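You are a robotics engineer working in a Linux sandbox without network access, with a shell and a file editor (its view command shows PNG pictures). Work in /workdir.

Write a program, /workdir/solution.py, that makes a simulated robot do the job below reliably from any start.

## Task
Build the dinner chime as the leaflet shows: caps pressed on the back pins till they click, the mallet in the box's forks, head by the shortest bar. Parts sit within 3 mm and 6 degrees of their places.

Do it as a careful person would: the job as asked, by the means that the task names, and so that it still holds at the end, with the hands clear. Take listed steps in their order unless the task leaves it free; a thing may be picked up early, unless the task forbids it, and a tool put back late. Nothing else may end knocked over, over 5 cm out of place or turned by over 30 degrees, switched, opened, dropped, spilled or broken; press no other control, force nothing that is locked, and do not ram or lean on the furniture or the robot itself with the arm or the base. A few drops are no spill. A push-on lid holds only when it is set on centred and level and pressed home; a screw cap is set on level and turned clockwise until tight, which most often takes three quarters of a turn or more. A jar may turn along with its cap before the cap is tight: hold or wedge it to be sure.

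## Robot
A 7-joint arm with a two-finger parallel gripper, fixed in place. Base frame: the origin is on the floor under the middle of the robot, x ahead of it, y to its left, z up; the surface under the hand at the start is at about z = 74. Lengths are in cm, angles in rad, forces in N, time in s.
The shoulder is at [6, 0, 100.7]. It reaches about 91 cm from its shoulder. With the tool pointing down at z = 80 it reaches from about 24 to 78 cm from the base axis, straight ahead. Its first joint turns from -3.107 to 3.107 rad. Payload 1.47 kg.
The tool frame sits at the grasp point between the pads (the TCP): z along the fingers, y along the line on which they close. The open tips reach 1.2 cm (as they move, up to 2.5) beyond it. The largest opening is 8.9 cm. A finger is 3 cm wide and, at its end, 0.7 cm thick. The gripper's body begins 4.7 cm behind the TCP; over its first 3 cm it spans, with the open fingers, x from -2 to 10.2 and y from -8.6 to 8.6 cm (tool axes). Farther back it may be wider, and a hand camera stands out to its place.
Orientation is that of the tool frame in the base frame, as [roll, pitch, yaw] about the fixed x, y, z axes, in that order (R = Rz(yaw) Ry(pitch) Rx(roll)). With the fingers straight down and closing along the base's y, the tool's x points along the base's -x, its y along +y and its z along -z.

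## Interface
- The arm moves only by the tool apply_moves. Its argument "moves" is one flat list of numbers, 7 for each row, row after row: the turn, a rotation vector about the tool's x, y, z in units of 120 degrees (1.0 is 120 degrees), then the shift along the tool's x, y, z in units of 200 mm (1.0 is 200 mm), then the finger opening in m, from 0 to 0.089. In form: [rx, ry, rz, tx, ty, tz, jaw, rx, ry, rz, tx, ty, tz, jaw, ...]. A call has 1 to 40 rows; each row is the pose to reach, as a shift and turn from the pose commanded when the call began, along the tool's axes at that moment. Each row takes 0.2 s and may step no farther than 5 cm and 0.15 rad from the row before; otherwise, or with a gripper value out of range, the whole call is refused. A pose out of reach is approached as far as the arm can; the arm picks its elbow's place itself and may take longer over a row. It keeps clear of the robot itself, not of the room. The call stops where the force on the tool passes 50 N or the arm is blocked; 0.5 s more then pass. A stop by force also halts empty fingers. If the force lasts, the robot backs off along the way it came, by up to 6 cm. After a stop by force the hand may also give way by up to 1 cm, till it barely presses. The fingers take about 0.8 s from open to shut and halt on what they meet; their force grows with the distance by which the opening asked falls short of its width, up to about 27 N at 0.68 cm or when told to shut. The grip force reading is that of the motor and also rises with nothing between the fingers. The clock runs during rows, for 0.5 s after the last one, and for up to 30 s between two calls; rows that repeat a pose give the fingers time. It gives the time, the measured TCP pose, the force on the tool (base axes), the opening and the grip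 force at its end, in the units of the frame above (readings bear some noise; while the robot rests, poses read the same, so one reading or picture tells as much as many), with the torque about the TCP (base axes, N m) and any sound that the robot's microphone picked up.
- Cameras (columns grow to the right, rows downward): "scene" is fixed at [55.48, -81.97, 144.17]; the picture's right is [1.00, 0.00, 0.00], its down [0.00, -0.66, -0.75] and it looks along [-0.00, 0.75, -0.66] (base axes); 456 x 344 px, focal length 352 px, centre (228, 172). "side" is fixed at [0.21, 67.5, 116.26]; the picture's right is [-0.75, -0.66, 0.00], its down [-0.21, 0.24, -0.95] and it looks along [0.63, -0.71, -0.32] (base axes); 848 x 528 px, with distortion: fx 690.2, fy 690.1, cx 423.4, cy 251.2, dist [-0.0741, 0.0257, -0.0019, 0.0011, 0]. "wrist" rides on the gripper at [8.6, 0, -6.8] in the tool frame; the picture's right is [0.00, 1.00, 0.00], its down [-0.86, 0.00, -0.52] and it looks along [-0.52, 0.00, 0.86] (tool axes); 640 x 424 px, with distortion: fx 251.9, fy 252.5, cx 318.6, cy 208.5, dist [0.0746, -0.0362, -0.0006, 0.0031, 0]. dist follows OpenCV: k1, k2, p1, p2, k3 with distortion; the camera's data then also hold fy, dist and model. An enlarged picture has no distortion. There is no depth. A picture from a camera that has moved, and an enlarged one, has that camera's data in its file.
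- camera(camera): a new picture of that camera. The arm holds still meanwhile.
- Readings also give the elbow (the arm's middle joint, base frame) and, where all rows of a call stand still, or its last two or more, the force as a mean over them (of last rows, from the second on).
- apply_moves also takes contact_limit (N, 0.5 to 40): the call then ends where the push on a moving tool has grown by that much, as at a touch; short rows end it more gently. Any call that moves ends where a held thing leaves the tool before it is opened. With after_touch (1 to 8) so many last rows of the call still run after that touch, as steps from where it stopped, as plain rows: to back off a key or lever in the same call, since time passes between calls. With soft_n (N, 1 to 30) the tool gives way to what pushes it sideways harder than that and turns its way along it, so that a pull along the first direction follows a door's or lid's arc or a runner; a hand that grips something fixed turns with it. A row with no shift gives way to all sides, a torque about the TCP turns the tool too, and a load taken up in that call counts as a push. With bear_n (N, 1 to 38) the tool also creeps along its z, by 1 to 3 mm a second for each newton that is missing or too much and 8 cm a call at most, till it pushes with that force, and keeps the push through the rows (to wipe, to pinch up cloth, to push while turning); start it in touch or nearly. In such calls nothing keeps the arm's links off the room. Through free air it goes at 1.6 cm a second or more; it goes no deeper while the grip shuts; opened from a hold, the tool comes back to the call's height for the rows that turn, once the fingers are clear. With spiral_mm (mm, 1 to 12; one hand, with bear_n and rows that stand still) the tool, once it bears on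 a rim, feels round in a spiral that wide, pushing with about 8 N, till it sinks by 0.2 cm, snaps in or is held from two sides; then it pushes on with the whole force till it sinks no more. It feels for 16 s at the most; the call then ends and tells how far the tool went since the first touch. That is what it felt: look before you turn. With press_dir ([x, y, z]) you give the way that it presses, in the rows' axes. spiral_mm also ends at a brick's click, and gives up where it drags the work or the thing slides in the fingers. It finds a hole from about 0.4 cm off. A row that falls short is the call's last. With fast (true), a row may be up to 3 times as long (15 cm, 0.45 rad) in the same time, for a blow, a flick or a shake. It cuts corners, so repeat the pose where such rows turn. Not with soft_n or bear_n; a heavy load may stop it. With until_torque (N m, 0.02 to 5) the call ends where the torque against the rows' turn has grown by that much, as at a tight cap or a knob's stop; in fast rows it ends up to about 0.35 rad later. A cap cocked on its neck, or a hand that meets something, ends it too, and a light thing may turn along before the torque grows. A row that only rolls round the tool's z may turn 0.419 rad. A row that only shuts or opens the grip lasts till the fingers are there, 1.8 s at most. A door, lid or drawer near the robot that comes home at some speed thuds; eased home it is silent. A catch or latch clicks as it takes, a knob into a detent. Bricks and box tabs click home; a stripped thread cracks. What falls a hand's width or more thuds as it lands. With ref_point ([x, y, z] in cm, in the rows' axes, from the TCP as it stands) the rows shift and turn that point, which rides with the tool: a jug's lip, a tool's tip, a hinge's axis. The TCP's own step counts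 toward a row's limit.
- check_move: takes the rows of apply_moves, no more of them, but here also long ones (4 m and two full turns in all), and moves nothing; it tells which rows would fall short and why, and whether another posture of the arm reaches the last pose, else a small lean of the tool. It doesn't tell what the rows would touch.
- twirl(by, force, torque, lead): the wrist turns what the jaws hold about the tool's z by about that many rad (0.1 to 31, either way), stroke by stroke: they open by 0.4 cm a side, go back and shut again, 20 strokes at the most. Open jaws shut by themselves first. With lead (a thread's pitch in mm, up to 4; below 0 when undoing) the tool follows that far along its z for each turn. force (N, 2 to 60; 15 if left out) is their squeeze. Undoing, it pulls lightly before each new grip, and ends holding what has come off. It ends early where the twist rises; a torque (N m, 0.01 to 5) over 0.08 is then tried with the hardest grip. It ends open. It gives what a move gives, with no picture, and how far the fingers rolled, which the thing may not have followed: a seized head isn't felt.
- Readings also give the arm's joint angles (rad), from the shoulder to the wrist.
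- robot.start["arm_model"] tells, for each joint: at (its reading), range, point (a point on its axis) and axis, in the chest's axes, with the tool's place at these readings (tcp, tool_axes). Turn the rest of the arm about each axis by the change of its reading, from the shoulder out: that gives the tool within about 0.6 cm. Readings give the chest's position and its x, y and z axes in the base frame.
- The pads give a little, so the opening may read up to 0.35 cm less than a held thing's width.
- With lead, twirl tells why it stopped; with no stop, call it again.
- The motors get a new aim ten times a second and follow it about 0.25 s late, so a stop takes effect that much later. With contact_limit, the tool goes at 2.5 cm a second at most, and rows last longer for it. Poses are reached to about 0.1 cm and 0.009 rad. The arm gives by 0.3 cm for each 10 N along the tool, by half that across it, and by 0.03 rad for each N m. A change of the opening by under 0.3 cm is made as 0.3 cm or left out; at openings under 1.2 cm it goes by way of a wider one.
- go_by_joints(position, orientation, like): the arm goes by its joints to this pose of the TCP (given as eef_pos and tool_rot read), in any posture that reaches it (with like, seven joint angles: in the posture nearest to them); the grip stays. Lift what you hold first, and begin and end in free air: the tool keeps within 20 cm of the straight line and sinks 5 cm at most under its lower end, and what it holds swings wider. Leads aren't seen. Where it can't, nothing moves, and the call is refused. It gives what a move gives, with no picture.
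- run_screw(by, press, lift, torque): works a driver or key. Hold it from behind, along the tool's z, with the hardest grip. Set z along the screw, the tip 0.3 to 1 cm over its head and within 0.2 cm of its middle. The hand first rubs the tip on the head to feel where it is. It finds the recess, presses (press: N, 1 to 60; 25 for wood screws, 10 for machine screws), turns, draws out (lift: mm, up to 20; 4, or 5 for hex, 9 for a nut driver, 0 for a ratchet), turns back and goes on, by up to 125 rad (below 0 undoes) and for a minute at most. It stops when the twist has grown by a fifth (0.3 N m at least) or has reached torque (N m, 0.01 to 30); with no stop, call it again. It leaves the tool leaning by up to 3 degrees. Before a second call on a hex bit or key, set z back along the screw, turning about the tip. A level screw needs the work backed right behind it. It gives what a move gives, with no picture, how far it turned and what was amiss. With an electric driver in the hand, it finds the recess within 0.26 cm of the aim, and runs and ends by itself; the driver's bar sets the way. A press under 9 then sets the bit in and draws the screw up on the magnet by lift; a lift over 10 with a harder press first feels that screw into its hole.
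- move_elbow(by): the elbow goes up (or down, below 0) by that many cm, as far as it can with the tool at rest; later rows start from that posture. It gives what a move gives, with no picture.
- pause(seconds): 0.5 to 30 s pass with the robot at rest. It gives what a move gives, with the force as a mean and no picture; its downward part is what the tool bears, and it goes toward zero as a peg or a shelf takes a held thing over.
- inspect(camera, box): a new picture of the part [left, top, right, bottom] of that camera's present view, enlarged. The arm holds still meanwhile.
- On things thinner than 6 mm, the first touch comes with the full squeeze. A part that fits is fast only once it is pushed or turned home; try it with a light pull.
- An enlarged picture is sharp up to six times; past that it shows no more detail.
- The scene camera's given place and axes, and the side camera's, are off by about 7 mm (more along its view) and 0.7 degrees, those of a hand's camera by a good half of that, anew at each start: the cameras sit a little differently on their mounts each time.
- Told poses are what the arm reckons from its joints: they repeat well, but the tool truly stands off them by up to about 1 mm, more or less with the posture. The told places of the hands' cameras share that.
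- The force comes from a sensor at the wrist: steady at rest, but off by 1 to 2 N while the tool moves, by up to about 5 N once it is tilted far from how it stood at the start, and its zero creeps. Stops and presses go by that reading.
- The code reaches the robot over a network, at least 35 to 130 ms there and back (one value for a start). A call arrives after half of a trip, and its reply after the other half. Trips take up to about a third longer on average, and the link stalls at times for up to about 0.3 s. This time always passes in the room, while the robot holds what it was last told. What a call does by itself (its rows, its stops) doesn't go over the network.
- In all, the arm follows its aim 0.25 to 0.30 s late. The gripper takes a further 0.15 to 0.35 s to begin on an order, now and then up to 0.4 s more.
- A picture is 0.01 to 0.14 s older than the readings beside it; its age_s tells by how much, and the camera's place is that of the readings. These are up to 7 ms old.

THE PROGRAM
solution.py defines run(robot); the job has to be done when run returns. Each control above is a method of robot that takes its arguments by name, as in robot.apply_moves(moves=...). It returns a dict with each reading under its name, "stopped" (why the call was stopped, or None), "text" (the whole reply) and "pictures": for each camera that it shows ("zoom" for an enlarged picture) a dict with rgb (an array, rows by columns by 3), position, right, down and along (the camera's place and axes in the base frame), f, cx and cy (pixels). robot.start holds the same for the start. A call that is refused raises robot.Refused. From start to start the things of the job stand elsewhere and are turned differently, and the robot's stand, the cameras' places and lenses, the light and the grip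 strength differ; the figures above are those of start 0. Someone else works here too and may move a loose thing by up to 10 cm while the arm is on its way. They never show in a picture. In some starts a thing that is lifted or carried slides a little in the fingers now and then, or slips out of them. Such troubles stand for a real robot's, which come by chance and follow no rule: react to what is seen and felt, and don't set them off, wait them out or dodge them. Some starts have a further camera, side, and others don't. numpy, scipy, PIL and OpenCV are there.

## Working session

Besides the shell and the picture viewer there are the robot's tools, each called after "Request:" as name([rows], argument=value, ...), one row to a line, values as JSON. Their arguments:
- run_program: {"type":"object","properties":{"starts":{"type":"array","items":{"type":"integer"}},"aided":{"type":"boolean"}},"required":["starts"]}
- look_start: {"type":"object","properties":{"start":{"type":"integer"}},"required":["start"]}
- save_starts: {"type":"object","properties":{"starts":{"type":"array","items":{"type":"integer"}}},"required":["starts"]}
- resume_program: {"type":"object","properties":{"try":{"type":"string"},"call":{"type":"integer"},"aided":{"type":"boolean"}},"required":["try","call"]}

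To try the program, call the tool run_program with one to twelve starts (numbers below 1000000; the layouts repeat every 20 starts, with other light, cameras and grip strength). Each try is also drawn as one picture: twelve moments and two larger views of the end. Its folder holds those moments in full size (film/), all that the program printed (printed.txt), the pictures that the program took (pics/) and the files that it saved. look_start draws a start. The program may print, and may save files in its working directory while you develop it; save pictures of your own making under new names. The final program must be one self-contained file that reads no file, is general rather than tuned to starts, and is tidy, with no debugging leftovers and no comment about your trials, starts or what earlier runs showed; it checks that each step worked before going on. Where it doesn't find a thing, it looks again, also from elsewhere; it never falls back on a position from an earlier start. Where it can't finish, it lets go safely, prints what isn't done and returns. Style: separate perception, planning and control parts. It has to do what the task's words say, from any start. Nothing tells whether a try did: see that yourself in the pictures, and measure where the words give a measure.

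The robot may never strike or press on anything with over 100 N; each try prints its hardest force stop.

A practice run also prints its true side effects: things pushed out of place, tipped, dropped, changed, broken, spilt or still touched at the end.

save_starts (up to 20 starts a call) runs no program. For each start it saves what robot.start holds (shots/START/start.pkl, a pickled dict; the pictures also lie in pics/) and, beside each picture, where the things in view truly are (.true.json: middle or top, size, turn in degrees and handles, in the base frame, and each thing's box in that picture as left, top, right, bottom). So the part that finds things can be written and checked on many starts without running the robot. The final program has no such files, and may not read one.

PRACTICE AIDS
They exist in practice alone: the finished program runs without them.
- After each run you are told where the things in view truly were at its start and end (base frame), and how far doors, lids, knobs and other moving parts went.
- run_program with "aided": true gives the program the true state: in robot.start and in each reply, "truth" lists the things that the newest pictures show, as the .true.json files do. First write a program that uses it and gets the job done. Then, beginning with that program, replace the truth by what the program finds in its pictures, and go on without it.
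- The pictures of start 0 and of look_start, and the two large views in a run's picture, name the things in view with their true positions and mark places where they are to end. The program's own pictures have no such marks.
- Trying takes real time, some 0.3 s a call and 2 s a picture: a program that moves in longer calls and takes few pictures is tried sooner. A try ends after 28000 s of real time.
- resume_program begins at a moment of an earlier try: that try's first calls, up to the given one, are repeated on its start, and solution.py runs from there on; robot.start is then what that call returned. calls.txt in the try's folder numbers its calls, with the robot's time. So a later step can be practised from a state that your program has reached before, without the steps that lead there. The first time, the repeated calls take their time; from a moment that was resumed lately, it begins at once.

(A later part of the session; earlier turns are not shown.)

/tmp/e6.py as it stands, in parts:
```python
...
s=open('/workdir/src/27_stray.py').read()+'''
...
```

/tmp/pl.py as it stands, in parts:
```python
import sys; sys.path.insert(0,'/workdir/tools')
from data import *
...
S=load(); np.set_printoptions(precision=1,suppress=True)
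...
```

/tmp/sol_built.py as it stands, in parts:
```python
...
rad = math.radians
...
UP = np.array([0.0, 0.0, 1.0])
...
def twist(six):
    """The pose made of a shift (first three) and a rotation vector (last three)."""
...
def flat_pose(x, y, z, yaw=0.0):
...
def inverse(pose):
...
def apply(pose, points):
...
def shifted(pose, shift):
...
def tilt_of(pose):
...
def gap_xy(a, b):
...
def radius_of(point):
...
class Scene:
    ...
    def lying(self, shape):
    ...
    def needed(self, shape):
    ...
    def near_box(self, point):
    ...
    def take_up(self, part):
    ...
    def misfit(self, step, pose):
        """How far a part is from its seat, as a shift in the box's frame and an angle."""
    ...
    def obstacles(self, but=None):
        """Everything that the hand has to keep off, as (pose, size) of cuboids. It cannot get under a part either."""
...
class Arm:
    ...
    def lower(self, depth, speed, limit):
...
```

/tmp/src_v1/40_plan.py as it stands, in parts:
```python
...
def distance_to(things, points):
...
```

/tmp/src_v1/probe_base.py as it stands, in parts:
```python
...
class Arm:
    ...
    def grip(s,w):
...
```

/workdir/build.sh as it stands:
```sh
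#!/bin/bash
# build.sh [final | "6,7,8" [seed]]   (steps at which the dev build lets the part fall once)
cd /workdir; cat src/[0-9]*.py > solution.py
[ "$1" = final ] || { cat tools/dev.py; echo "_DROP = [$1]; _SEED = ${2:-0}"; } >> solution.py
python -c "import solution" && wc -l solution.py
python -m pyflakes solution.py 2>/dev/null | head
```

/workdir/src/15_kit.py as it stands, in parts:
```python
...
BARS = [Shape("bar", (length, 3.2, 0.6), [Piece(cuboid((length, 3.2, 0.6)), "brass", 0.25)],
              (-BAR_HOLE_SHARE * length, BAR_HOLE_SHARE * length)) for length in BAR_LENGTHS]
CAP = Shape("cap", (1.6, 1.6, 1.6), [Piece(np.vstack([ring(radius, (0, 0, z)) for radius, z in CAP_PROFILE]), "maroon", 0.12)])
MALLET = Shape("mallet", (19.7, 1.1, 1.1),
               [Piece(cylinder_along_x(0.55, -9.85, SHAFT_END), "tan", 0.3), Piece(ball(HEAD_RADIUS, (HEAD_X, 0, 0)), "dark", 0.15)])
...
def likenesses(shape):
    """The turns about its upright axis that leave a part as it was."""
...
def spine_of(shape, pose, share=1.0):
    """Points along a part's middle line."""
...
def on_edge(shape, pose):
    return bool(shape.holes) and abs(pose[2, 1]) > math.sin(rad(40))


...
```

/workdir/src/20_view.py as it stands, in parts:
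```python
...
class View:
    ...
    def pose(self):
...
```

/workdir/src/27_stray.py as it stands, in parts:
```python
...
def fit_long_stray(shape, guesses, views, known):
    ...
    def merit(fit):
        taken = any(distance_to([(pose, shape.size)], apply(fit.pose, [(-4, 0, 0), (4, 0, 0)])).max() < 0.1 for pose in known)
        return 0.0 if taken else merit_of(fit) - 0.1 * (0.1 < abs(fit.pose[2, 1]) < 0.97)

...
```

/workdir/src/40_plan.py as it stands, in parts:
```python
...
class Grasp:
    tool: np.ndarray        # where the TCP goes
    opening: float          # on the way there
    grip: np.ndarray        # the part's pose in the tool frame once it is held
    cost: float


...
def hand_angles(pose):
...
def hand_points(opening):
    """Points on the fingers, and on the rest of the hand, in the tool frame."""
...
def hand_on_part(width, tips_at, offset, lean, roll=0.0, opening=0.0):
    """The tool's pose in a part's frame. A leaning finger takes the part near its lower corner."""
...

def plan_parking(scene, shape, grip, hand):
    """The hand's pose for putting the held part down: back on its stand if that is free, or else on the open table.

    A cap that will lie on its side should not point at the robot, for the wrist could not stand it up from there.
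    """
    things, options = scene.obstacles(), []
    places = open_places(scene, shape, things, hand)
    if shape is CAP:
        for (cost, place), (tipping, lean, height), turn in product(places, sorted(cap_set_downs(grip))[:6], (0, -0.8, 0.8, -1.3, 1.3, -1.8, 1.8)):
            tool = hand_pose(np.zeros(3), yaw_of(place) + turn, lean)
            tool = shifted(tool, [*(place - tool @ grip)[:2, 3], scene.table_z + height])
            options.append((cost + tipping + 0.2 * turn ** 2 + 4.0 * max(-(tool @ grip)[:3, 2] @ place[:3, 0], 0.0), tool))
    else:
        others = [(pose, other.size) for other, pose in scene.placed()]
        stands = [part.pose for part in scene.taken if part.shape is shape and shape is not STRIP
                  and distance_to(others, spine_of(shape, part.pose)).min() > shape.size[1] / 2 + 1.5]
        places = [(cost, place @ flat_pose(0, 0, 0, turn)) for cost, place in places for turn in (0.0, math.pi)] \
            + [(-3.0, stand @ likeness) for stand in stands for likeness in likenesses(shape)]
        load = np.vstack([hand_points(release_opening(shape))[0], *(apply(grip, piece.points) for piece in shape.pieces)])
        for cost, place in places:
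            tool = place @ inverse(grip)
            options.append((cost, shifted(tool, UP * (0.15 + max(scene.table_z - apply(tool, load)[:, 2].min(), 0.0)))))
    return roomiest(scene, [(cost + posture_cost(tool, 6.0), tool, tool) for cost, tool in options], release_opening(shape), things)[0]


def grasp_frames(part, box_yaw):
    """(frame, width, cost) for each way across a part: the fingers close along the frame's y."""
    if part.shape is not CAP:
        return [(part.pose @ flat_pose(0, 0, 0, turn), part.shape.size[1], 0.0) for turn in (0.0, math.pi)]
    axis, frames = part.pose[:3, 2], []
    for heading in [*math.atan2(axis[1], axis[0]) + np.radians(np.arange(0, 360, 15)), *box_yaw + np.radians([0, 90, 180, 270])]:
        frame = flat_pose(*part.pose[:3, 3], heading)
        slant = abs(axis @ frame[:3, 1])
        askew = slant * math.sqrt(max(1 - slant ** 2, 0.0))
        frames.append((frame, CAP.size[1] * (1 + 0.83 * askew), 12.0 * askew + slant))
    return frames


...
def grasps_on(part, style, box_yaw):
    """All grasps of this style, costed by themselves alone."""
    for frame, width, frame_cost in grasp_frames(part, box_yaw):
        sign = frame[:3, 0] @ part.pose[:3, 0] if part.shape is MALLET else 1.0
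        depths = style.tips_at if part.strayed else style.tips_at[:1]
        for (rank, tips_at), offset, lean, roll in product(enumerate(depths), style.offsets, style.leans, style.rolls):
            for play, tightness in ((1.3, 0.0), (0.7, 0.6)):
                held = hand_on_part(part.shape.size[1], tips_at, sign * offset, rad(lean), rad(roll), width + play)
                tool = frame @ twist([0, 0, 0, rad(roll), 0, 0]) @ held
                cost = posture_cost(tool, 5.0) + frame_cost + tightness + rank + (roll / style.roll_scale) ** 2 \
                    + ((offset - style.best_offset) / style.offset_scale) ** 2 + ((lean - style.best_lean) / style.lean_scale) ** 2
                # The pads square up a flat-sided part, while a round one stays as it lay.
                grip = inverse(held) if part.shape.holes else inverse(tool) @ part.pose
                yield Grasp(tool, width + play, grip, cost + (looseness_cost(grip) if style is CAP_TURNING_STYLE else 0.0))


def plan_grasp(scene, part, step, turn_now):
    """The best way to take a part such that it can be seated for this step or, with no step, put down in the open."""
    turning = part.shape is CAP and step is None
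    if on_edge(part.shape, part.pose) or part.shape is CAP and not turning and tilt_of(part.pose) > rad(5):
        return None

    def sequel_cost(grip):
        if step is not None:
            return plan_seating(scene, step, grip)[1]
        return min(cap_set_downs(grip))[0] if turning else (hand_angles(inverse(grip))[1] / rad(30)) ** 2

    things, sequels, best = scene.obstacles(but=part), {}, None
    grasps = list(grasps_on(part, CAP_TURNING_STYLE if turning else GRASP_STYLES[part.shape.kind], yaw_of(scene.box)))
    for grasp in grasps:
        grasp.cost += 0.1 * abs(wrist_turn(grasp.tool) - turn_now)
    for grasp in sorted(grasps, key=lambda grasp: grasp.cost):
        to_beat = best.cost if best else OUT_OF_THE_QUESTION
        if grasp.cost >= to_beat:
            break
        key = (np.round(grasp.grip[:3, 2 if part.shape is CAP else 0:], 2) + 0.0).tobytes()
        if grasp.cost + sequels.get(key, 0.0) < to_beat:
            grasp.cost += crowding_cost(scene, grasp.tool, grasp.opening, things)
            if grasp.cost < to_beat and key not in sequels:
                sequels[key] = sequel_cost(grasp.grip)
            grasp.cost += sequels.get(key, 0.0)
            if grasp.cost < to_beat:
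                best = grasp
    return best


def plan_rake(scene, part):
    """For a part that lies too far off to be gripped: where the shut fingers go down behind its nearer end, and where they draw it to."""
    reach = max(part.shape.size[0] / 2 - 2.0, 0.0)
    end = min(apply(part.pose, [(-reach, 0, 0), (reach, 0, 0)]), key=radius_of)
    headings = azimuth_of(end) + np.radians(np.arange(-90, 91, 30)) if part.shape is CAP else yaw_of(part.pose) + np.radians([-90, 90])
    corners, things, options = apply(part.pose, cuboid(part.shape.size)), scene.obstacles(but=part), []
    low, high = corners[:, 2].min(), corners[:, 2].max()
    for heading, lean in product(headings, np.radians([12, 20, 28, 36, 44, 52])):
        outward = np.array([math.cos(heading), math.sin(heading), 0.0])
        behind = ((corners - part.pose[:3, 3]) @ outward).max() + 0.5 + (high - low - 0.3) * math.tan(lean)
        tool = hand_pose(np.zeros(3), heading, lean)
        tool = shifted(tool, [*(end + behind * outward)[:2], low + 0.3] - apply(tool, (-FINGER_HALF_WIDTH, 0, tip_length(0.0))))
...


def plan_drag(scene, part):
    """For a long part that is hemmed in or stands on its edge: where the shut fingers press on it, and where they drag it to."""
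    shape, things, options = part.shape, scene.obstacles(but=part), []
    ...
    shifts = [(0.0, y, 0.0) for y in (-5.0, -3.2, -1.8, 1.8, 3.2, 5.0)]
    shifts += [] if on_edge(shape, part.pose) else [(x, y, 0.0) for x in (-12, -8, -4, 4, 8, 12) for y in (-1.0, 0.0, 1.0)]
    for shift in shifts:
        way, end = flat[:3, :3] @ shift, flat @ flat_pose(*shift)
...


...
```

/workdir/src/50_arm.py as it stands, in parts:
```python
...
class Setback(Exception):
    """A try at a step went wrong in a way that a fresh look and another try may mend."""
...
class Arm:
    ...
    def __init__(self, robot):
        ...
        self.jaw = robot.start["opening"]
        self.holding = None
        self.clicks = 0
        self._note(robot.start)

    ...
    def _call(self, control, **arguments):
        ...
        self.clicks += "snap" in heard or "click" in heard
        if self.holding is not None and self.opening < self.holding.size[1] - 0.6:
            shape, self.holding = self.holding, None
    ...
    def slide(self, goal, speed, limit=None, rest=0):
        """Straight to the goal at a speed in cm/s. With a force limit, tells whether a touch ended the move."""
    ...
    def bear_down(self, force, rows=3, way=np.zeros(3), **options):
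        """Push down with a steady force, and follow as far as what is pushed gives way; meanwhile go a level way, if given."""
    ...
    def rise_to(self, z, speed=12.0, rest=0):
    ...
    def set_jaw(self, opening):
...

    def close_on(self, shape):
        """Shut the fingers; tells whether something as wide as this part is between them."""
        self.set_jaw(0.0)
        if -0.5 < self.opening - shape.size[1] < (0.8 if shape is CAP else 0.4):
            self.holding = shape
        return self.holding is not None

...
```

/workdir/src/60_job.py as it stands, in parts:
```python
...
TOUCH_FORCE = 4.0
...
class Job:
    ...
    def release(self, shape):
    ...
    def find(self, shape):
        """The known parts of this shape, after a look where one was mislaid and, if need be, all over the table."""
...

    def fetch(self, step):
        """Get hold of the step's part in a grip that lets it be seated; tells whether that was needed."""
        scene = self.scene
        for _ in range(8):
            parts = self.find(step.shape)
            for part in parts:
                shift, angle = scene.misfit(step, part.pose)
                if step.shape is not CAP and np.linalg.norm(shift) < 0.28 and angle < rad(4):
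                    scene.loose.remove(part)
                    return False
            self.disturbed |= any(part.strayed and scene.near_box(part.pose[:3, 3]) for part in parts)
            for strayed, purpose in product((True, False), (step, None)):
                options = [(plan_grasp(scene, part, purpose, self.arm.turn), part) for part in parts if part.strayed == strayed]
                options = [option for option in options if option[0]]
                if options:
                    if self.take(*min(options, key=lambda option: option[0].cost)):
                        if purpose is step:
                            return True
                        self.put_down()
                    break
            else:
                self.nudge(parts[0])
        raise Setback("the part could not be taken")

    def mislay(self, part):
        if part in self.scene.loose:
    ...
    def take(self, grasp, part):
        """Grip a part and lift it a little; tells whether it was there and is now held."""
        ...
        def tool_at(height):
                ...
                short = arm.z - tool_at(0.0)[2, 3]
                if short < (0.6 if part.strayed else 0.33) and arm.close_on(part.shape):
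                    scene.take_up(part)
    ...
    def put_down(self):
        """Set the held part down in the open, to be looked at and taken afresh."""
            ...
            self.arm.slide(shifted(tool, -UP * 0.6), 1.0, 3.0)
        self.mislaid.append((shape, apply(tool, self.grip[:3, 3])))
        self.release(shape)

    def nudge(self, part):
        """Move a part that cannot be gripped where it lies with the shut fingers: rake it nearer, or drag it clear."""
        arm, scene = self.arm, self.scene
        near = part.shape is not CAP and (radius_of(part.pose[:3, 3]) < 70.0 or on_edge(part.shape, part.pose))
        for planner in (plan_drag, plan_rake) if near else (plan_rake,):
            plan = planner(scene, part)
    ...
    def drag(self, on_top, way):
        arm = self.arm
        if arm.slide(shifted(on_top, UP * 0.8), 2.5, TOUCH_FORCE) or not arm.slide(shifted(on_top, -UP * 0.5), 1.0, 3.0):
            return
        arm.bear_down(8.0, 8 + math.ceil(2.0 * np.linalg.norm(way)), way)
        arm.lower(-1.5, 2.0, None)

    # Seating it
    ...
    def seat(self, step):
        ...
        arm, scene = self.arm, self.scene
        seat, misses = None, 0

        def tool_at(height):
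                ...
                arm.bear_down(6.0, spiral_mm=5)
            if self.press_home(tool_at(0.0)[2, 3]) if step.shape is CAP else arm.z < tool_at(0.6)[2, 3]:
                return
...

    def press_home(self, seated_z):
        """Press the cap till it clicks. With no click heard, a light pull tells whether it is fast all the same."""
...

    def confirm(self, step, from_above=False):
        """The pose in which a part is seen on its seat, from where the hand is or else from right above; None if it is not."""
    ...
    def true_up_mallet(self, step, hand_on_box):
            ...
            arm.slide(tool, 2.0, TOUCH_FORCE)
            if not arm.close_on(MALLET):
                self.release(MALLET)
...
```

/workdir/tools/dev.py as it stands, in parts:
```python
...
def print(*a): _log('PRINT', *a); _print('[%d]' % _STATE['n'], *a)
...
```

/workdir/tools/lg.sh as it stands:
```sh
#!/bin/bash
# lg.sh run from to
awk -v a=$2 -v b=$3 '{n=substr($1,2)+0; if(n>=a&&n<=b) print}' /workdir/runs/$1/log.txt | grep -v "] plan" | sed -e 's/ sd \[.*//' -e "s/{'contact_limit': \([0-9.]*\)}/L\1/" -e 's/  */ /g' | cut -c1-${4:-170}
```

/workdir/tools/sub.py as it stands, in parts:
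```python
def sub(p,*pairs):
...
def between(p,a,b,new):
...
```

```bash
cd /workdir && python - <<'EOF'
import glob,re,numpy as np
G=[]
for f in sorted(glob.glob('runs/0*/log.txt')):
    L=open(f).read().split('\n')
    for i,l in enumerate(L):
        if '-- press_home' in l:
            p0=np.array(eval(re.search(r'\[[-\d., ]+\](?= F)',L[i-1]).group(0)))
            for m in L[i+1:i+9]:
                if "contact_limit" not in m: break
                p=np.array(eval(re.search(r'\[[-\d., ]+\](?= F)',m).group(0)))
                if 'heard' in m.lower(): G.append(np.linalg.norm((p-p0)[:2])); break
        if 'PRINT' in l and 'slipped' in l and not any('FORCED' in m for m in L[i-5:i]):
            j=max(k for k in range(i) if "'contact_limit': 10.0" in L[k])
            print(f.split('/')[1],l[:60],'| calls after lift',int(l[1:].split()[0])-int(L[j][1:].split()[0]),'| s',int(l.split()[1][:-2])-int(L[j].split()[1][:-2]), re.search(r'\[[-\d., ]+\](?= F)',L[j]).group(0), re.search(r'\[[-\d., ]+\](?= F)',L[i-1]).group(0) if ' F ' in L[i-1] else '')
print(np.percentile(G,[50,90,99,100]))
EOF
```

```text
Traceback (most recent call last):
  File "<stdin>", line 13, in <module>
ValueError: max() iterable argument is empty
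```

```bash
cd /workdir && cat > /tmp/nat.py <<'EOF'
import glob,re,numpy as np,sys
G=[]
for f in sorted(glob.glob('runs/%s*/log.txt'%(sys.argv[1] if len(sys.argv)>1 else '0'))):
    L=open(f).read().split('\n')
    for i,l in enumerate(L):
        if '-- press_home' in l:
            p0=np.array(eval(re.search(r'\[[-\d., ]+\](?= F)',L[i-1]).group(0)))
            for m in L[i+1:i+9]:
                if "contact_limit" not in m: break
                p=np.array(eval(re.search(r'\[[-\d., ]+\](?= F)',m).group(0)))
                if 'heard' in m.lower(): G.append(np.linalg.norm((p-p0)[:2])); break
        if 'PRINT' in l and 'slipped' in l and not any('FORCED' in m for m in L[i-5:i]):
            J=[k for k in range(i) if "'contact_limit': 10.0" in L[k]]
            if not J: print(f,l); continue
            j=J[-1]
            print(f.split('/')[1],l[:50],'| calls after lift',int(l[1:].split()[0])-int(L[j][1:].split()[0]),'| s',int(l.split()[1][:-2])-int(L[j].split()[1][:-2]), re.search(r'\[[-\d., ]+\](?= F)',L[j]).group(0), re.search(r'\[[-\d., ]+\](?= F)',L[i-1]).group(0) if ' F ' in L[i-1] else '')
print(np.percentile(G,[50,90,99,100]))
EOF
python /tmp/nat.py
```

```text
runs/009_start41/log.txt [205 330s] PRINT cap of the shortest bar: it slipped out of the fingers
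runs/009_start44/log.txt [180 292s] PRINT cap of the short bar: it slipped out of the fingers
runs/009_start44/log.txt [190 309s] PRINT cap of the short bar: it slipped out of the fingers
runs/009_start45/log.txt [212 348s] PRINT cap of the shortest bar: it slipped out of the fingers
runs/009_start50/log.txt [222 339s] PRINT cap of the shortest bar: it slipped out of the fingers
016_start41 [281 432s] PRINT cap of the long bar: it slipped o | calls after lift 2 | s 2 [47.43, -25.2, 79.6] [56.41, -19.79, 87.0]
016_start49 [49 85s] PRINT front cushion strip: it slipped out | calls after lift 2 | s 3 [60.56, -17.35, 79.09] [61.37, -12.38, 86.91]
016_start49 [80 130s] PRINT front cushion strip: it slipped ou | calls after lift 7 | s 11 [61.35, -15.13, 79.36] [60.68, 4.98, 83.62]
016_start49 [563 885s] PRINT cap of the shortest bar: it slipp | calls after lift 5 | s 14 [60.79, -23.98, 79.13] [65.32, -24.61, 82.97]
017_start44 [100 176s] PRINT short bar: it slipped out of the  | calls after lift 0 | s 0 [58.64, -20.34, 79.4] [58.64, -20.34, 79.4]
017_start45 [704 1071s] PRINT cap of the longest bar: it slipp | calls after lift 1 | s 1 [43.62, -29.31, 79.37] [43.62, -29.34, 87.03]
018_start44 [28 52s] PRINT back cushion strip: a strip slipped | calls after lift 2 | s 3 [25.58, -29.86, 79.32] [31.14, -35.32, 87.03]
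018_start45 [82 146s] PRINT long bar: a bar slipped out of the | calls after lift 1 | s 2 [55.17, 28.92, 79.79] [55.19, 29.01, 87.12]
018_start45 [213 360s] PRINT cap of the longest bar: a cap sli | calls after lift 2 | s 4 [59.51, -19.58, 83.77] [49.29, -26.73, 87.27]
018_start46 [477 700s] PRINT cap of the long bar: a cap slippe | calls after lift 0 | s 0 [65.91, -7.98, 82.94] [65.91, -7.98, 82.94]
019_start102 [139 245s] PRINT front cushion strip: a strip slip | calls after lift 29 | s 68 [47.13, -56.3, 84.48] [29.87, -53.8, 84.96]
019_start102 [263 476s] PRINT long bar: a bar slipped out of th | calls after lift 1 | s 2 [79.77, -13.11, 80.19] [79.79, -13.17, 87.02]
019_start107 [77 136s] PRINT back cushion strip: a strip slippe | calls after lift 27 | s 56 [67.89, 4.11, 84.13] [71.95, -0.45, 87.2]
020_start102 [213 338s] PRINT long bar: a bar slipped out of th | calls after lift 0 | s 0 [77.32, -17.88, 81.14] [77.32, -17.88, 81.14]
020_start113 [229 372s] PRINT long bar: a bar slipped out of th | calls after lift 1 | s 2 [68.99, 11.84, 79.26] [68.93, 11.82, 86.94]
021_start120 [53 97s] PRINT front cushion strip: a strip slippe | calls after lift 2 | s 3 [61.03, -26.41, 79.12] [59.75, -16.16, 86.99]
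[0.04123106 0.07612942 0.14888747 0.16      ]
```

```bash
cd /workdir && tools/lg.sh 020_start100 83 88 230 | grep -v "fit_box\|lumps"; tools/lg.sh 020_start100 159 165 230 | grep -v "fit_box\|lumps";  tools/lg.sh 020_start107 342 348 230 | grep -v "fit_box\|lumps"; tools/lg.sh 020_start102 430 435 230 | grep -v "fit_box\|lumps"; python /tmp/v.py 020_start100 83 85
```

```text
[83 143s] anyhow (62.60 -8.81 79.37|90.0 0.0 71.9) tilt 90 sup 0.80 seen 0.88 err 0.48
[83 143s] TRUE cushion strip [62.5, -8.9, 79.3] tilt 90 yaw 72.0
[83 143s] -- nudge
[84 147s] apply 7 [63.6, -9.16, 87.05] F [-0.1, 0.1, -0.1] o 0.0 g 14.8 J -0.1 1.9 0.0 0.7 0.1 e126 
[85 147s] follow strip (62.61 -8.84 79.36|0.0 0.0 -0.0) <0.01 -0.03 -0.01|0.0 0.0 -0.0> sup 0.99 seen 0.92 err 0.29
[85 147s] -- drag
[86 149s] apply 7 L4.0 [63.57, -9.22, 83.68] F [-0.1, -0.1, 0.0] o 0.0 g 14.8 J -0.2 1.9 0.1 0.6 0.1 e125 
[87 151s] apply 7 L3.0 [63.59, -9.16, 82.85] F [-0.2, 0.2, 0.5] o 0.0 g 14.5 J -0.2 1.9 0.1 0.6 0.1 e125 stopped in row 7: TOUCH
[88 154s] apply 12 {'bear_n': 8.0, 'press_dir': [-0.17509277691431824, -0.0005834982064924533, 0.984551765526971]} [65.37, -9.66, 81.05] F [-3.5, 1.4, 6.3] o 0.0 g 14.1 J -0.2 1.9 0.1 0.6 0.1 e123 
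[159 260s] anyhow (62.60 -8.82 79.39|90.0 -0.1 71.7) tilt 90 sup 0.89 seen 0.91 err 0.32
[159 260s] TRUE cushion strip [62.5, -8.8, 79.3] tilt 90 yaw 72.0
[159 260s] -- nudge
[160 264s] apply 5 [64.58, -6.16, 86.91] F [-0.2, 0.2, -0.2] o 0.0 g 16.5 J -0.1 1.9 0.0 0.7 0.2 e126 
[161 264s] follow strip (62.63 -8.84 79.37|0.0 0.0 0.0) <0.03 -0.02 -0.02|0.0 0.0 0.0> sup 0.99 seen 0.92 err 0.36
[161 264s] -- drag
[162 266s] apply 7 L4.0 [64.59, -6.14, 83.78] F [-0.4, 0.2, -0.3] o 0.0 g 15.9 J -0.1 1.9 0.0 0.6 0.2 e125 
[163 268s] apply 7 L3.0 [64.62, -6.15, 82.85] F [-0.5, 0.1, 0.6] o 0.0 g 13.4 J -0.1 1.9 0.0 0.6 0.2 e125 stopped in row 7: TOUCH
[164 271s] apply 12 {'bear_n': 8.0, 'press_dir': [-0.17410813759359592, -0.0015683275941289175, 0.984725290003383]} [66.37, -6.76, 81.05] F [-4.2, 0.6, 7.7] o 0.0 g 14.1 J -0.1 1.8 0.0 0.6 0.2 e123 
[165 272s] apply 4 [66.35, -6.72, 82.13] F [-0.1, 0.2, -0.4] o 0.0 g 16.2 J -0.1 1.8 0.0 0.6 0.2 e123 
[165 272s] -- examine strip [62.63 -8.84 79.37]
[342 538s] anyhow (60.08 6.15 79.78|2.2 -0.2 93.5) tilt 2 sup 0.89 seen 0.97 err 0.61
[342 538s] TRUE shortest chime bar [60.1, 6.1, 79.7] tilt 180 yaw 4.0
[342 538s] -- nudge
[343 547s] apply 15 [60.11, 5.85, 86.91] F [0.6, -1.1, 0.7] o 0.0 g 20.5 J -1.3 1.8 0.5 1.1 1.4 e117 
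[344 547s] follow bar (60.16 6.20 79.78|-0.0 -0.0 -0.2) <0.08 0.05 0.00|-0.0 -0.0 -0.2> sup 1.00 seen 0.41 err 0.48
[344 547s] -- drag
[345 549s] apply 7 L4.0 [60.22, 5.76, 83.78] F [0.4, -1.0, 0.7] o 0.0 g 20.2 J -1.2 1.8 0.5 1.0 1.4 e116 
[346 551s] apply 7 L3.0 [60.24, 5.94, 82.83] F [0.2, -0.9, 1.4] o 0.0 g 20.9 J -1.2 1.8 0.6 1.0 1.4 e116 stopped in row 7: TOUCH
[347 554s] apply 15 {'bear_n': 8.0, 'press_dir': [-0.4241291110672488, 0.0014423092397718162, 0.905600583529716]} [56.97, 5.77, 82.13] F [0.6, -1.0, 0.7] o 0.0 g 20.6 J -1.2 2.0 0.6 0.9 1.4 e117 
[348 556s] apply 4 [56.99, 5.78, 83.64] F [0.5, -1.1, 0.6] o 0.0 g 21.0 J -1.3 2.0 0.5 1.0 1.4 e117 
[348 556s] -- examine bar [60.16 6.2 79.78]
[430 700s] anyhow (54.25 -42.02 80.29|28.1 -0.6 -54.1) tilt 28 sup 0.73 seen 0.88 err 0.39
[430 700s] TRUE shortest chime bar [54.4, -42.0, 80.2] tilt 18 yaw -144.0
[430 700s] -- nudge
[431 706s] apply 5 [54.87, -42.88, 86.99] F [-0.1, 0.1, -0.5] o 0.0 g 22.4 J -0.2 1.6 0.1 0.8 0.2 e122 
[432 706s] follow bar (54.31 -41.87 80.29|0.0 0.0 -0.1) <0.06 0.16 0.00|0.0 0.0 -0.1> sup 1.00 seen 0.48 err 0.21
[432 706s] -- drag
[433 708s] apply 5 L4.0 [54.99, -42.8, 84.76] F [0.1, 0.1, -0.5] o 0.0 g 23.4 J -0.2 1.6 0.1 0.8 0.2 e122 
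[434 710s] apply 7 L3.0 [54.9, -42.73, 83.53] F [0.1, 0.0, -0.6] o 0.0 g 21.8 J -0.2 1.6 0.1 0.8 0.2 e121 
[434 710s] -- examine bar [ 54.31 -41.87 80.29]
[435 711s] apply 2 [54.83, -42.67, 87.04] F [0.2, -0.1, -0.5] o 0.0 g 22.8 J -0.2 1.6 0.1 0.8 0.2 e122 
83 [64.44288599 -3.7326177  78.38005098]
85 [64.44288599 -3.7326177  78.38005098]
```

View /workdir/viz/a.png

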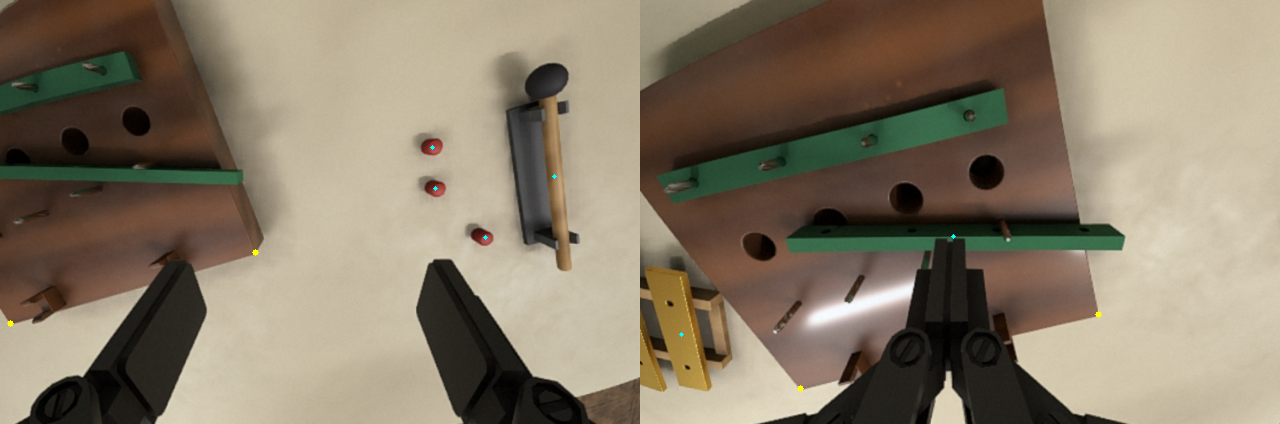

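```bash
cd /workdir && cat > /tmp/e4.py <<'EOF'
import sys; sys.path.insert(0,'/workdir/tools')
from sub import *
sub('src/15_kit.py', ('''    return bool(shape.holes) and abs(pose[2, 1]) > math.sin(rad(40))
''','''    return bool(shape.holes) and abs(pose[2, 1]) > math.sin(rad(45))
'''))
sub('src/27_stray.py', ('''        taken = any(distance_to([(pose, shape.size)], apply(fit.pose, [(-4, 0, 0), (4, 0, 0)])).max() < 0.1 for pose in known)
''','''        taken = any(distance_to([(pose, (shape.size[0] + 6.0, 0.0, 2.0))], spine_of(shape, fit.pose, 0.6)).max() < 0.7 for pose in known)
'''))
sub('src/40_plan.py', ('''    opening: float          # on the way there
''','''    width: float            # of the part between the pads
    opening: float          # on the way there
'''),
('''        places = [(cost, place @ flat_pose(0, 0, 0, turn)) for cost, place in places for turn in (0.0, math.pi)] \\
            + [(-3.0, stand @ likeness) for stand in stands for likeness in likenesses(shape)]
''','''        places = [(cost, place @ flat_pose(0, 0, 0, turn)) for cost, place in places for turn in (0.0, math.pi)]
        if by_faces(shape, grip):
            places = [(cost, place @ twist([0, 0, 0, math.copysign(math.pi / 2, -grip[2, 1]), 0, 0])) for cost, place in places]
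        else:
            places += [(-3.0, stand @ likeness) for stand in stands for likeness in likenesses(shape)]
'''),
('''def plan_parking(scene''','''def by_faces(shape, grip):
    """Whether a strip or bar is held such that it stands on its edge."""
    return bool(shape.holes) and abs(grip[1, 2]) > 0.7


def plan_toppling(scene, shape, hand):
    """For a part just set down on its edge: the opening, where the hand stands with it, and its way sideways."""
    opening = shape.size[1] + 3.0
    tips = apply(hand, hand_points(opening)[0])[:, 2].min()
    ways = [side * (opening / 2 + 1.0) * hand[:3, 1] for side in (-1, 1)]
    way = max(ways, key=lambda way: distance_to(scene.obstacles(), hand[None, :3, 3] + way)[0])
    return opening, shifted(hand, UP * (scene.table_z + shape.size[1] - 0.5 - tips)), way


def plan_parking(scene'''),
('''    if part.shape is not CAP:
        return [(part.pose @ flat_pose(0, 0, 0, turn), part.shape.size[1], 0.0) for turn in (0.0, math.pi)]
''','''    if part.shape is not CAP:
        frame, width = part.pose, part.shape.size[1]
        if on_edge(part.shape, frame):
            frame, width = frame @ twist([0, 0, 0, math.copysign(math.pi / 2, -frame[2, 1]), 0, 0]), part.shape.size[2]
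        return [(frame @ flat_pose(0, 0, 0, turn), width, 0.0) for turn in (0.0, math.pi)]
'''),
('''        depths = style.tips_at if part.strayed else style.tips_at[:1]
''','''        depths = style.tips_at if part.strayed else style.tips_at[:1]
        squeezed = CAP.size[1] if part.shape is CAP else width
'''),
('''held = hand_on_part(part.shape.size[1], tips_at, sign''','''held = hand_on_part(squeezed, tips_at, sign'''),
('''                grip = inverse(held) if part.shape.holes else inverse(tool) @ part.pose
                yield Grasp(tool, width + play, grip,''','''                grip = inverse(frame @ held if part.shape.holes else tool) @ part.pose
                yield Grasp(tool, squeezed, width + play, grip,'''),
('''    if on_edge(part.shape, part.pose) or part.shape is CAP and not turning and tilt_of(part.pose) > rad(5):
''','''    if step is not None and (on_edge(part.shape, part.pose) or part.shape is CAP and tilt_of(part.pose) > rad(5)):
'''),
('''    """For a long part that is hemmed in or stands on its edge: where''','''    """For a long part that is hemmed in: where'''),
('''    shifts += [] if on_edge(shape, part.pose) else [(x, y, 0.0) for x in (-12, -8, -4, 4, 8, 12) for y in (-1.0, 0.0, 1.0)]
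''','''    shifts += [(x, y, 0.0) for x in (-12, -8, -4, 4, 8, 12) for y in (-1.0, 0.0, 1.0)]
'''))
sub('src/50_arm.py', ('''        self.holding = None
        self.clicks = 0''','''        self.holding, self.held_width = None, 0.0
        self.clicks = 0'''),
('''self.opening < self.holding.size[1] - 0.6:''','''self.opening < 0.62 * self.held_width:'''),
('''    def close_on(self, shape):
        """Shut the fingers; tells whether something as wide as this part is between them."""
        self.set_jaw(0.0)
        if -0.5 < self.opening - shape.size[1] < (0.8 if shape is CAP else 0.4):
            self.holding = shape
''','''    def close_on(self, shape, width):
        """Shut the fingers on a part; tells whether something of its width is between them."""
        self.set_jaw(0.0)
        if -0.4 < self.opening - width < (0.8 if shape is CAP else 0.4):
            self.holding, self.held_width = shape, min(self.opening, width)
'''))
sub('src/60_job.py', ('arm.close_on(part.shape)','arm.close_on(part.shape, grasp.width)'),('arm.close_on(MALLET)','arm.close_on(MALLET, MALLET.size[1])'),
('''        self.mislaid.append((shape, apply(tool, self.grip[:3, 3])))
        self.release(shape)
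''','''        self.mislaid.append((shape, apply(tool, self.grip[:3, 3])))
        if by_faces(shape, self.grip):
            opening, beside, way = plan_toppling(self.scene, shape, self.arm.pose)
            self.arm.set_jaw(opening)
            self.arm.slide(beside, 2.5)
            self.arm.slide(shifted(beside, way), 2.5, 6.0)
        self.release(shape)
'''),
('''        near = part.shape is not CAP and (radius_of(part.pose[:3, 3]) < 70.0 or on_edge(part.shape, part.pose))
''','''        near = part.shape is not CAP and radius_of(part.pose[:3, 3]) < 70.0
'''),
('''        if arm.slide(shifted(on_top, UP * 0.8), 2.5, TOUCH_FORCE) or not arm.slide(shifted(on_top, -UP * 0.5), 1.0, 3.0):
            return
        arm.bear_down(8.0, 8 + math.ceil(2.0 * np.linalg.norm(way)), way)
        arm.lower(-1.5, 2.0, None)
''','''        if not arm.slide(shifted(on_top, UP * 1.0), 2.5, TOUCH_FORCE) and arm.slide(shifted(on_top, -UP * 1.0), 1.0, 3.0):
            arm.bear_down(4.0, 8 + math.ceil(2.0 * np.linalg.norm(way)), way)
            arm.rise_to(arm.z + 1.5, 2.0)
'''),
('''        seat, misses = None, 0
''','''        seat, misses, clicks = None, 0, arm.clicks
'''),
('''self.press_home(tool_at(0.0)[2, 3]) if step''','''self.press_home(tool_at(0.0), clicks) if step'''))
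between('src/60_job.py','    def press_home(','    def confirm(','''    def press_home(self, seated, clicks):
        """Press the cap ever harder while it stays in line; tells whether there has been a click since this count."""
        arm, start = self.arm, self.arm.pose
        for force in (8.0, 12.0, 16.0, 20.0, 25.0, 25.0):
            if arm.clicks == clicks and abs(arm.z - seated[2, 3]) < 0.7 and gap_xy(arm.pose, start) < 0.25:
                arm.lower(force * 0.06, 1.0, force)
        return arm.clicks > clicks

''')
between('src/60_job.py','    def fetch(','    def mislay(','''    def fetch(self, step):
        """Get hold of the step's part in a grip that lets it be seated; tells whether that was needed."""
        scene, fumbles = self.scene, 0
        for _ in range(9):
            parts = self.find(step.shape)
            for part in parts:
                shift, angle = scene.misfit(step, part.pose)
                if step.shape is not CAP and np.linalg.norm(shift) < 0.28 and angle < rad(4):
                    scene.loose.remove(part)
                    return False
            self.disturbed |= any(part.strayed and scene.near_box(part.pose[:3, 3]) for part in parts)
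            grasp, part, ready = plan_taking(scene, parts, step, self.arm.turn)
            if grasp is None or fumbles >= 2 and part.strayed and part.shape is not CAP:
                self.nudge(part)
                fumbles = 0
            elif not self.take(grasp, part):
                fumbles += 1
            elif ready:
                return True
            else:
                self.put_down()
        raise Setback("the part could not be taken")

''')
sub('src/40_plan.py', ('''def plan_rake(scene''','''def plan_taking(scene, parts, step, turn_now):
    """(grasp, part, whether it can be seated from that grasp), strays first. With no grasp, the part has to be nudged."""
    for strayed, purpose in product((True, False), (step, None)):
        options = [(plan_grasp(scene, part, purpose, turn_now), part, purpose is step) for part in parts if part.strayed == strayed]
        options = [option for option in options if option[0]]
        if options:
            return min(options, key=lambda option: option[0].cost)
    return None, parts[0], False


def plan_rake(scene'''))
EOF
python /tmp/e4.py; cat > /tmp/oe.py <<'EOF'
exec(open('/tmp/pl.py').read().split("if __name__")[0])
np.set_printoptions(precision=2)
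for sh,z in ((S.STRIP,78.4+0.875),(S.BARS[1],78.4+1.6)):
  for roll in (90,-90,60,-60):
    sc=scene(0); p=sc.lying(sh)[0]; p.pose=S.flat_pose(62.6,-8.8,z,np.radians(72))@S.twist([0,0,0,np.radians(roll),0,0]); p.strayed=True
    st=[s for s in sc.wanted if s.shape is sh][0]
    g,q,ready=S.plan_taking(sc,[p],st,0.)
    if g is None: print(roll,'None'); continue
    print(roll,ready,g.cost,g.width,g.opening,g.tool[:3,3],np.degrees(S.hand_angles(g.tool)),S.by_faces(sh,g.grip))
    sc.take_up(p); t=S.plan_parking(sc,sh,g.grip,g.tool); print('   park',t[:3,3],np.degrees(S.hand_angles(t)),(t@g.grip)[:3,3],S.on_edge(sh,t@g.grip)); o,b,w=S.plan_toppling(sc,sh,t); print('   ',o,b[:3,3],w)
EOF
python /tmp/oe.py; python /tmp/pl.py | cut -c1-200
```

```text
90 False 0.40517861630174035 1.0 2.3 [63.88 -4.88 81.61] [72.  8.  0.] True
   park [ 64.02 -24.11  77.36] [-1.5  8.   0. ] [ 59.9  -24.    75.03] True
    4.75 [ 64.02 -24.11  77.75] [ 0.09  3.37 -0.  ]
-90 False 0.40517861630174035 1.0 2.3 [63.88 -4.88 81.61] [72.  8.  0.] True
   park [ 64.02 -24.11  77.36] [-1.5  8.   0. ] [ 59.9  -24.    75.03] True
    4.75 [ 64.02 -24.11  77.75] [ 0.09  3.37 -0.  ]
60 False 2.9749874900697746 1.0 2.3 [61.41 -8.55 81.76] [ 68.47  -7.19 -26.22] True
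   park [ 59.77 -23.99  77.79] [-1.5 -8.   0. ] [ 59.9  -24.    75.03] True
    4.75 [ 59.77 -23.99  77.75] [-0.09 -3.37  0.  ]
-60 False 3.566601891018589 1.0 2.3 [65.05 -5.34 81.87] [65.3  13.45 26.79] True
   park [ 63.94 -24.1   77.91] [-1.5 15.   0. ] [ 59.9  -24.    75.03] True
    4.75 [ 63.94 -24.1   77.88] [ 0.09  3.37 -0.  ]
90 False 0.33203553748317205 0.6 1.9 [62.41 -9.37 81.59] [-108.   -0.    0.] True
   park [ 61.68 -21.13  77.34] [ 1.5 -0.   0. ] [ 61.08 -21.14  75.75] True
    6.2 [ 61.68 -21.13  78.77] [ 0.11 -4.1   0.  ]
-90 False 0.33203553748317205 0.6 1.9 [62.41 -9.37 81.59] [-108.   -0.    0.] True
   park [ 61.68 -21.13  77.34] [ 1.5 -0.   0. ] [ 61.08 -21.14  75.75] True
    6.2 [ 61.68 -21.13  78.77] [ 0.11 -4.1   0.  ]
60 False 1.358750284154575 0.6 1.2999999999999998 [61.72 -8.65 81.53] [ 67.98  -6.92 -30.24] True
   park [ 60.95 -21.15  77.52] [ 1.5 -8.   0. ] [ 61.08 -21.14  75.75] True
    6.2 [ 60.95 -21.15  78.96] [ 0.11 -4.1   0.  ]
-60 False 3.294131534784869 0.6 1.2999999999999998 [63.3  -9.52 81.53] [-112.02   -6.92  -30.24] True
   park [ 61.55 -21.13  77.52] [ 1.5 -8.   0. ] [ 61.08 -21.14  75.75] True
    6.2 [ 61.55 -21.13  78.96] [ 0.11 -4.1   0.  ]
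2 1s strip:NONE (array([ 49. , -67.1,  77.2]), array([-45.,  36.,   0.]), 59.79522369292637)
4 2s strip c2.1 l-8 r-0 t-56 x-1.5 w3.0 s32.2 | cap c2.3 l42 r0 t6 x-1.0 w2.9 s63.2
12 1s strip c6.0 l38 r-3 t42 x2.0 w3.0 s63.7
13 1s cap c2.6 l48 r0 t-8 x-1.0 w2.9 s62.8
14 4s strip c2.5 l-8 r0 t49 x-1.5 w3.0 s53.5
15 1s mallet c3.7 l29 r-12 t66 x1.0 w2.4 s63.3
```

```bash
cd /workdir && sed -i 's/arm.bear_down(4.0, 8 + math/arm.bear_down(8.0, 8 + math/' src/60_job.py && ./build.sh "0,1,4,5" 2
```

```text
2156 solution.py
```

Request:
run_program(starts=[100,102,107,135], aided=true)

```text
start 100: the program ran to its end; ended at 585 s after 363 calls; force stops 0; side effects: none; picture: runs/022_start100/film.png
truly, at the start (base frame, cm): sound box middle [64.3, -3.7, 77.5], turned -90.0 degrees; cushion strip middle [58.9, -26.3, 74.5], turned -1.0 degrees; cushion strip middle [57.3, -30.5, 74.5], turned 2.0 degrees; longest chime bar middle [62.1, 25.1, 75.7], turned -120.0 degrees; long chime bar middle [67.8, 34.8, 75.7], turned -120.0 degrees; short chime bar middle [59.3, 20.3, 75.7], turned -120.0 degrees; shortest chime bar middle [64.9, 29.9, 75.7], turned -120.0 degrees; mallet middle [50.5, -45.8, 76.5], turned 1.0 degrees; pin cap middle [45.4, -39.8, 74.8], turned -58.0 degrees; pin cap middle [52.0, -36.1, 74.8], turned -107.0 degrees; pin cap middle [56.2, -36.5, 74.8], turned -64.0 degrees; pin cap middle [73.5, -44.1, 74.8], turned 99.0 degrees; bar rest middle [63.5, 27.5, 74.7], turned -120.0 degrees
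truly, at the end (base frame, cm): sound box middle [64.3, -3.7, 77.5], turned -90.0 degrees; cushion strip middle [61.4, -3.7, 78.9], turned 95.0 degrees; cushion strip middle [70.3, -3.8, 78.9], turned 84.0 degrees; longest chime bar middle [65.8, 4.7, 79.7], turned -91.0 degrees; long chime bar middle [65.9, -0.9, 79.7], turned -90.0 degrees; short chime bar middle [65.9, -6.5, 79.7], turned -90.0 degrees; shortest chime bar middle [65.9, -12.1, 79.7], turned -90.0 degrees; mallet middle [53.5, -3.7, 80.3], turned -90.0 degrees; pin cap middle [70.0, -6.5, 81.0], turned -23.0 degrees; pin cap middle [71.1, 4.7, 81.0], turned -77.0 degrees; pin cap middle [70.5, -0.9, 81.0], turned -37.0 degrees; pin cap middle [69.4, -12.1, 81.0], turned 106.0 degrees; bar rest middle [63.5, 27.6, 74.7], turned -120.0 degrees; leaflet middle [94.4, -19.2, 87.3], turned -83.0 degrees
[30] back cushion strip: a strip slipped out of the fingers
[71] front cushion strip: a strip slipped out of the fingers
[177] short bar: a bar slipped out of the fingers
[219] shortest bar: a bar slipped out of the fingers
[363] The dinner chime is built.
t 585 calls 363 done 11

start 102: the program ran to its end; ended at 1714 s after 1194 calls; force stops 0; side effects: none; picture: runs/022_start102/film.png
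truly, at the start (base frame, cm): sound box middle [52.3, -40.4, 77.5], turned -144.0 degrees; cushion strip middle [41.8, -71.9, 74.5], turned -135.0 degrees; cushion strip middle [33.3, -57.7, 74.5], turned -47.0 degrees; longest chime bar middle [71.2, -20.4, 75.7], turned -141.0 degrees; long chime bar middle [79.9, -13.3, 75.7], turned -141.0 degrees; short chime bar middle [66.9, -23.9, 75.7], turned -141.0 degrees; shortest chime bar middle [75.5, -16.8, 75.7], turned -141.0 degrees; mallet middle [27.6, -67.0, 76.5], turned -55.0 degrees; pin cap middle [24.1, -33.1, 74.8], turned -16.0 degrees; pin cap middle [28.7, -37.0, 74.8], turned -161.0 degrees; pin cap middle [34.5, -65.6, 74.8], turned 96.0 degrees; pin cap middle [42.1, -57.5, 74.8], turned 74.0 degrees; bar rest middle [73.4, -18.6, 74.7], turned -141.0 degrees
truly, at the end (base frame, cm): sound box middle [52.5, -40.1, 77.5], turned -145.0 degrees; cushion strip middle [50.8, -37.8, 78.9], turned -139.0 degrees; cushion strip middle [56.0, -44.9, 78.9], turned 30.0 degrees; longest chime bar middle [60.2, -36.5, 79.7], turned -145.0 degrees; long chime bar middle [55.7, -39.8, 79.7], turned -145.0 degrees; short chime bar middle [51.1, -42.8, 80.6], turned 37.0 degrees; shortest chime bar middle [46.5, -46.2, 79.7], turned 35.0 degrees; mallet middle [27.6, -67.0, 76.5], turned -55.0 degrees; pin cap middle [24.1, -33.1, 74.8], turned -16.0 degrees; pin cap middle [28.7, -37.0, 74.8], turned -161.0 degrees; pin cap middle [34.5, -65.6, 74.8], turned 96.0 degrees; pin cap middle [31.4, -49.9, 74.8], turned 43.0 degrees; mallet holder middle [27.5, -66.7, 75.6], turned -55.0 degrees; leaflet middle [69.1, -66.2, 87.3], turned -126.0 degrees
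[29] back cushion strip: a strip slipped out of the fingers
[88] front cushion strip: a strip slipped out of the fingers
[174] short bar: a bar slipped out of the fingers
[272] shortest bar: a bar slipped out of the fingers
[433] shortest bar: the part could not be taken
[619] shortest bar: the part could not be taken
[763] cap of the longest bar: it did not go on
[833] cap of the longest bar: it did not go on
[904] cap of the longest bar: it did not go on
[974] cap of the longest bar: it did not go on
[1044] cap of the longest bar: it did not go on
[1114] cap of the longest bar: it did not go on
[1188] cap of the longest bar: it did not go on
[1188] Not done (the cap of the longest bar could not be seated): cap of the longest bar, cap of the long bar, cap of the short bar, cap of the shortest bar, mallet
t 1714 calls 1194 done 6

start 107: the program ran to its end; ended at 1176 s after 740 calls; force stops 0; side effects: none; picture: runs/022_start107/film.png
truly, at the start (base frame, cm): sound box middle [66.5, 6.6, 77.5], turned -176.0 degrees; cushion strip middle [43.9, 5.0, 74.5], turned 78.0 degrees; cushion strip middle [61.9, -10.3, 74.5], turned 1.0 degrees; longest chime bar middle [57.9, 36.5, 75.7], turned -109.0 degrees; long chime bar middle [61.6, 47.1, 75.7], turned -109.0 degrees; short chime bar middle [56.1, 31.2, 75.7], turned -109.0 degrees; shortest chime bar middle [59.7, 41.8, 75.7], turned -109.0 degrees; mallet middle [52.9, -27.7, 76.5], turned 21.0 degrees; pin cap middle [55.3, -14.6, 74.8], turned -124.0 degrees; pin cap middle [70.2, -17.4, 74.8], turned -85.0 degrees; pin cap middle [75.8, -13.6, 74.8], turned -72.0 degrees; pin cap middle [65.8, -23.2, 74.8], turned 24.0 degrees; mallet holder middle [52.6, -27.8, 75.6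], turned 21.0 degrees
truly, at the end (base frame, cm): sound box middle [62.7, 20.9, 77.5], turned 159.0 degrees; cushion strip middle [60.6, 15.3, 78.9], turned -26.0 degrees; cushion strip middle [63.6, 23.6, 78.9], turned -15.0 degrees; longest chime bar middle [69.9, 16.5, 79.7], turned 159.0 degrees; long chime bar middle [64.7, 18.6, 79.7], turned 159.0 degrees; short chime bar middle [59.5, 20.5, 79.7], turned 159.0 degrees; shortest chime bar middle [54.3, 22.5, 79.7], turned -21.0 degrees; mallet middle [66.6, 31.1, 80.3], turned 160.0 degrees; pin cap middle [53.0, 19.1, 81.0], turned -84.0 degrees; pin cap middle [68.2, 11.6, 81.0], turned -111.0 degrees; pin cap middle [58.1, 16.6, 81.0], turned -40.0 degrees; pin cap middle [63.1, 14.1, 81.0], turned 59.0 degrees; bar rest middle [60.6, 47.7, 74.7], turned -105.0 degrees; leaflet middle [95.0, 20.2, 87.3], turned -95.0 degrees
[30] back cushion strip: a strip slipped out of the fingers
[71] front cushion strip: a strip slipped out of the fingers
[148] short bar: a bar slipped out of the fingers
[189] shortest bar: a bar slipped out of the fingers
[367] shortest bar: the part could not be taken
[559] shortest bar: the part could not be taken
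[740] The dinner chime is built.
t 1176 calls 740 done 11

start 135: the program ran to its end; ended at 1117 s after 733 calls; force stops 0; side effects: none; picture: runs/022_start135/film.png
truly, at the start (base frame, cm): sound box middle [60.7, -11.3, 77.5], turned -90.0 degrees; cushion strip middle [57.8, -29.2, 74.5], turned 1.0 degrees; cushion strip middle [41.7, -47.4, 74.5], turned -93.0 degrees; longest chime bar middle [60.9, 14.0, 75.7], turned -69.0 degrees; long chime bar middle [56.8, 24.4, 75.7], turned -69.0 degrees; short chime bar middle [62.9, 8.8, 75.7], turned -69.0 degrees; shortest chime bar middle [58.8, 19.2, 75.7], turned -69.0 degrees; mallet middle [66.1, -53.8, 76.5], turned 17.0 degrees; pin cap middle [53.9, -35.5, 74.8], turned 136.0 degrees; pin cap middle [58.3, -43.3, 74.8], turned -116.0 degrees; pin cap middle [68.3, -35.9, 74.8], turned 128.0 degrees; pin cap middle [60.4, -37.3, 74.8], turned -84.0 degrees; bar rest middle [59.8, 16.6, 74.7], turned -69.0 degrees
truly, at the end (base frame, cm): sound box middle [60.9, -9.8, 77.5], turned -88.0 degrees; cushion strip middle [66.9, -9.6, 78.9], turned 86.0 degrees; cushion strip middle [58.0, -9.9, 78.9], turned -82.0 degrees; longest chime bar middle [62.2, -1.4, 79.7], turned -88.0 degrees; long chime bar middle [62.3, -6.9, 79.7], turned -87.0 degrees; short chime bar middle [62.6, -12.4, 79.7], turned 92.0 degrees; shortest chime bar middle [62.7, -18.1, 79.7], turned -88.0 degrees; mallet middle [50.1, -10.1, 80.3], turned -88.0 degrees; pin cap middle [67.0, -6.7, 81.0], turned -179.0 degrees; pin cap middle [67.3, -1.1, 81.0], turned -94.0 degrees; pin cap middle [66.6, -12.4, 81.0], turned 140.0 degrees; pin cap middle [66.3, -18.0, 81.0], turned -60.0 degrees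; bar rest middle [59.8, 16.6, 74.7], turned -69.0 degrees; leaflet middle [91.8, 0.9, 87.3], turned -86.0 degrees
[30] back cushion strip: a strip slipped out of the fingers
[72] front cushion strip: a strip slipped out of the fingers
[149] short bar: a bar slipped out of the fingers
[329] short bar: the part could not be taken
[512] short bar: the part could not be taken
[581] shortest bar: a bar slipped out of the fingers
[733] The dinner chime is built.
t 1117 calls 733 done 11
```

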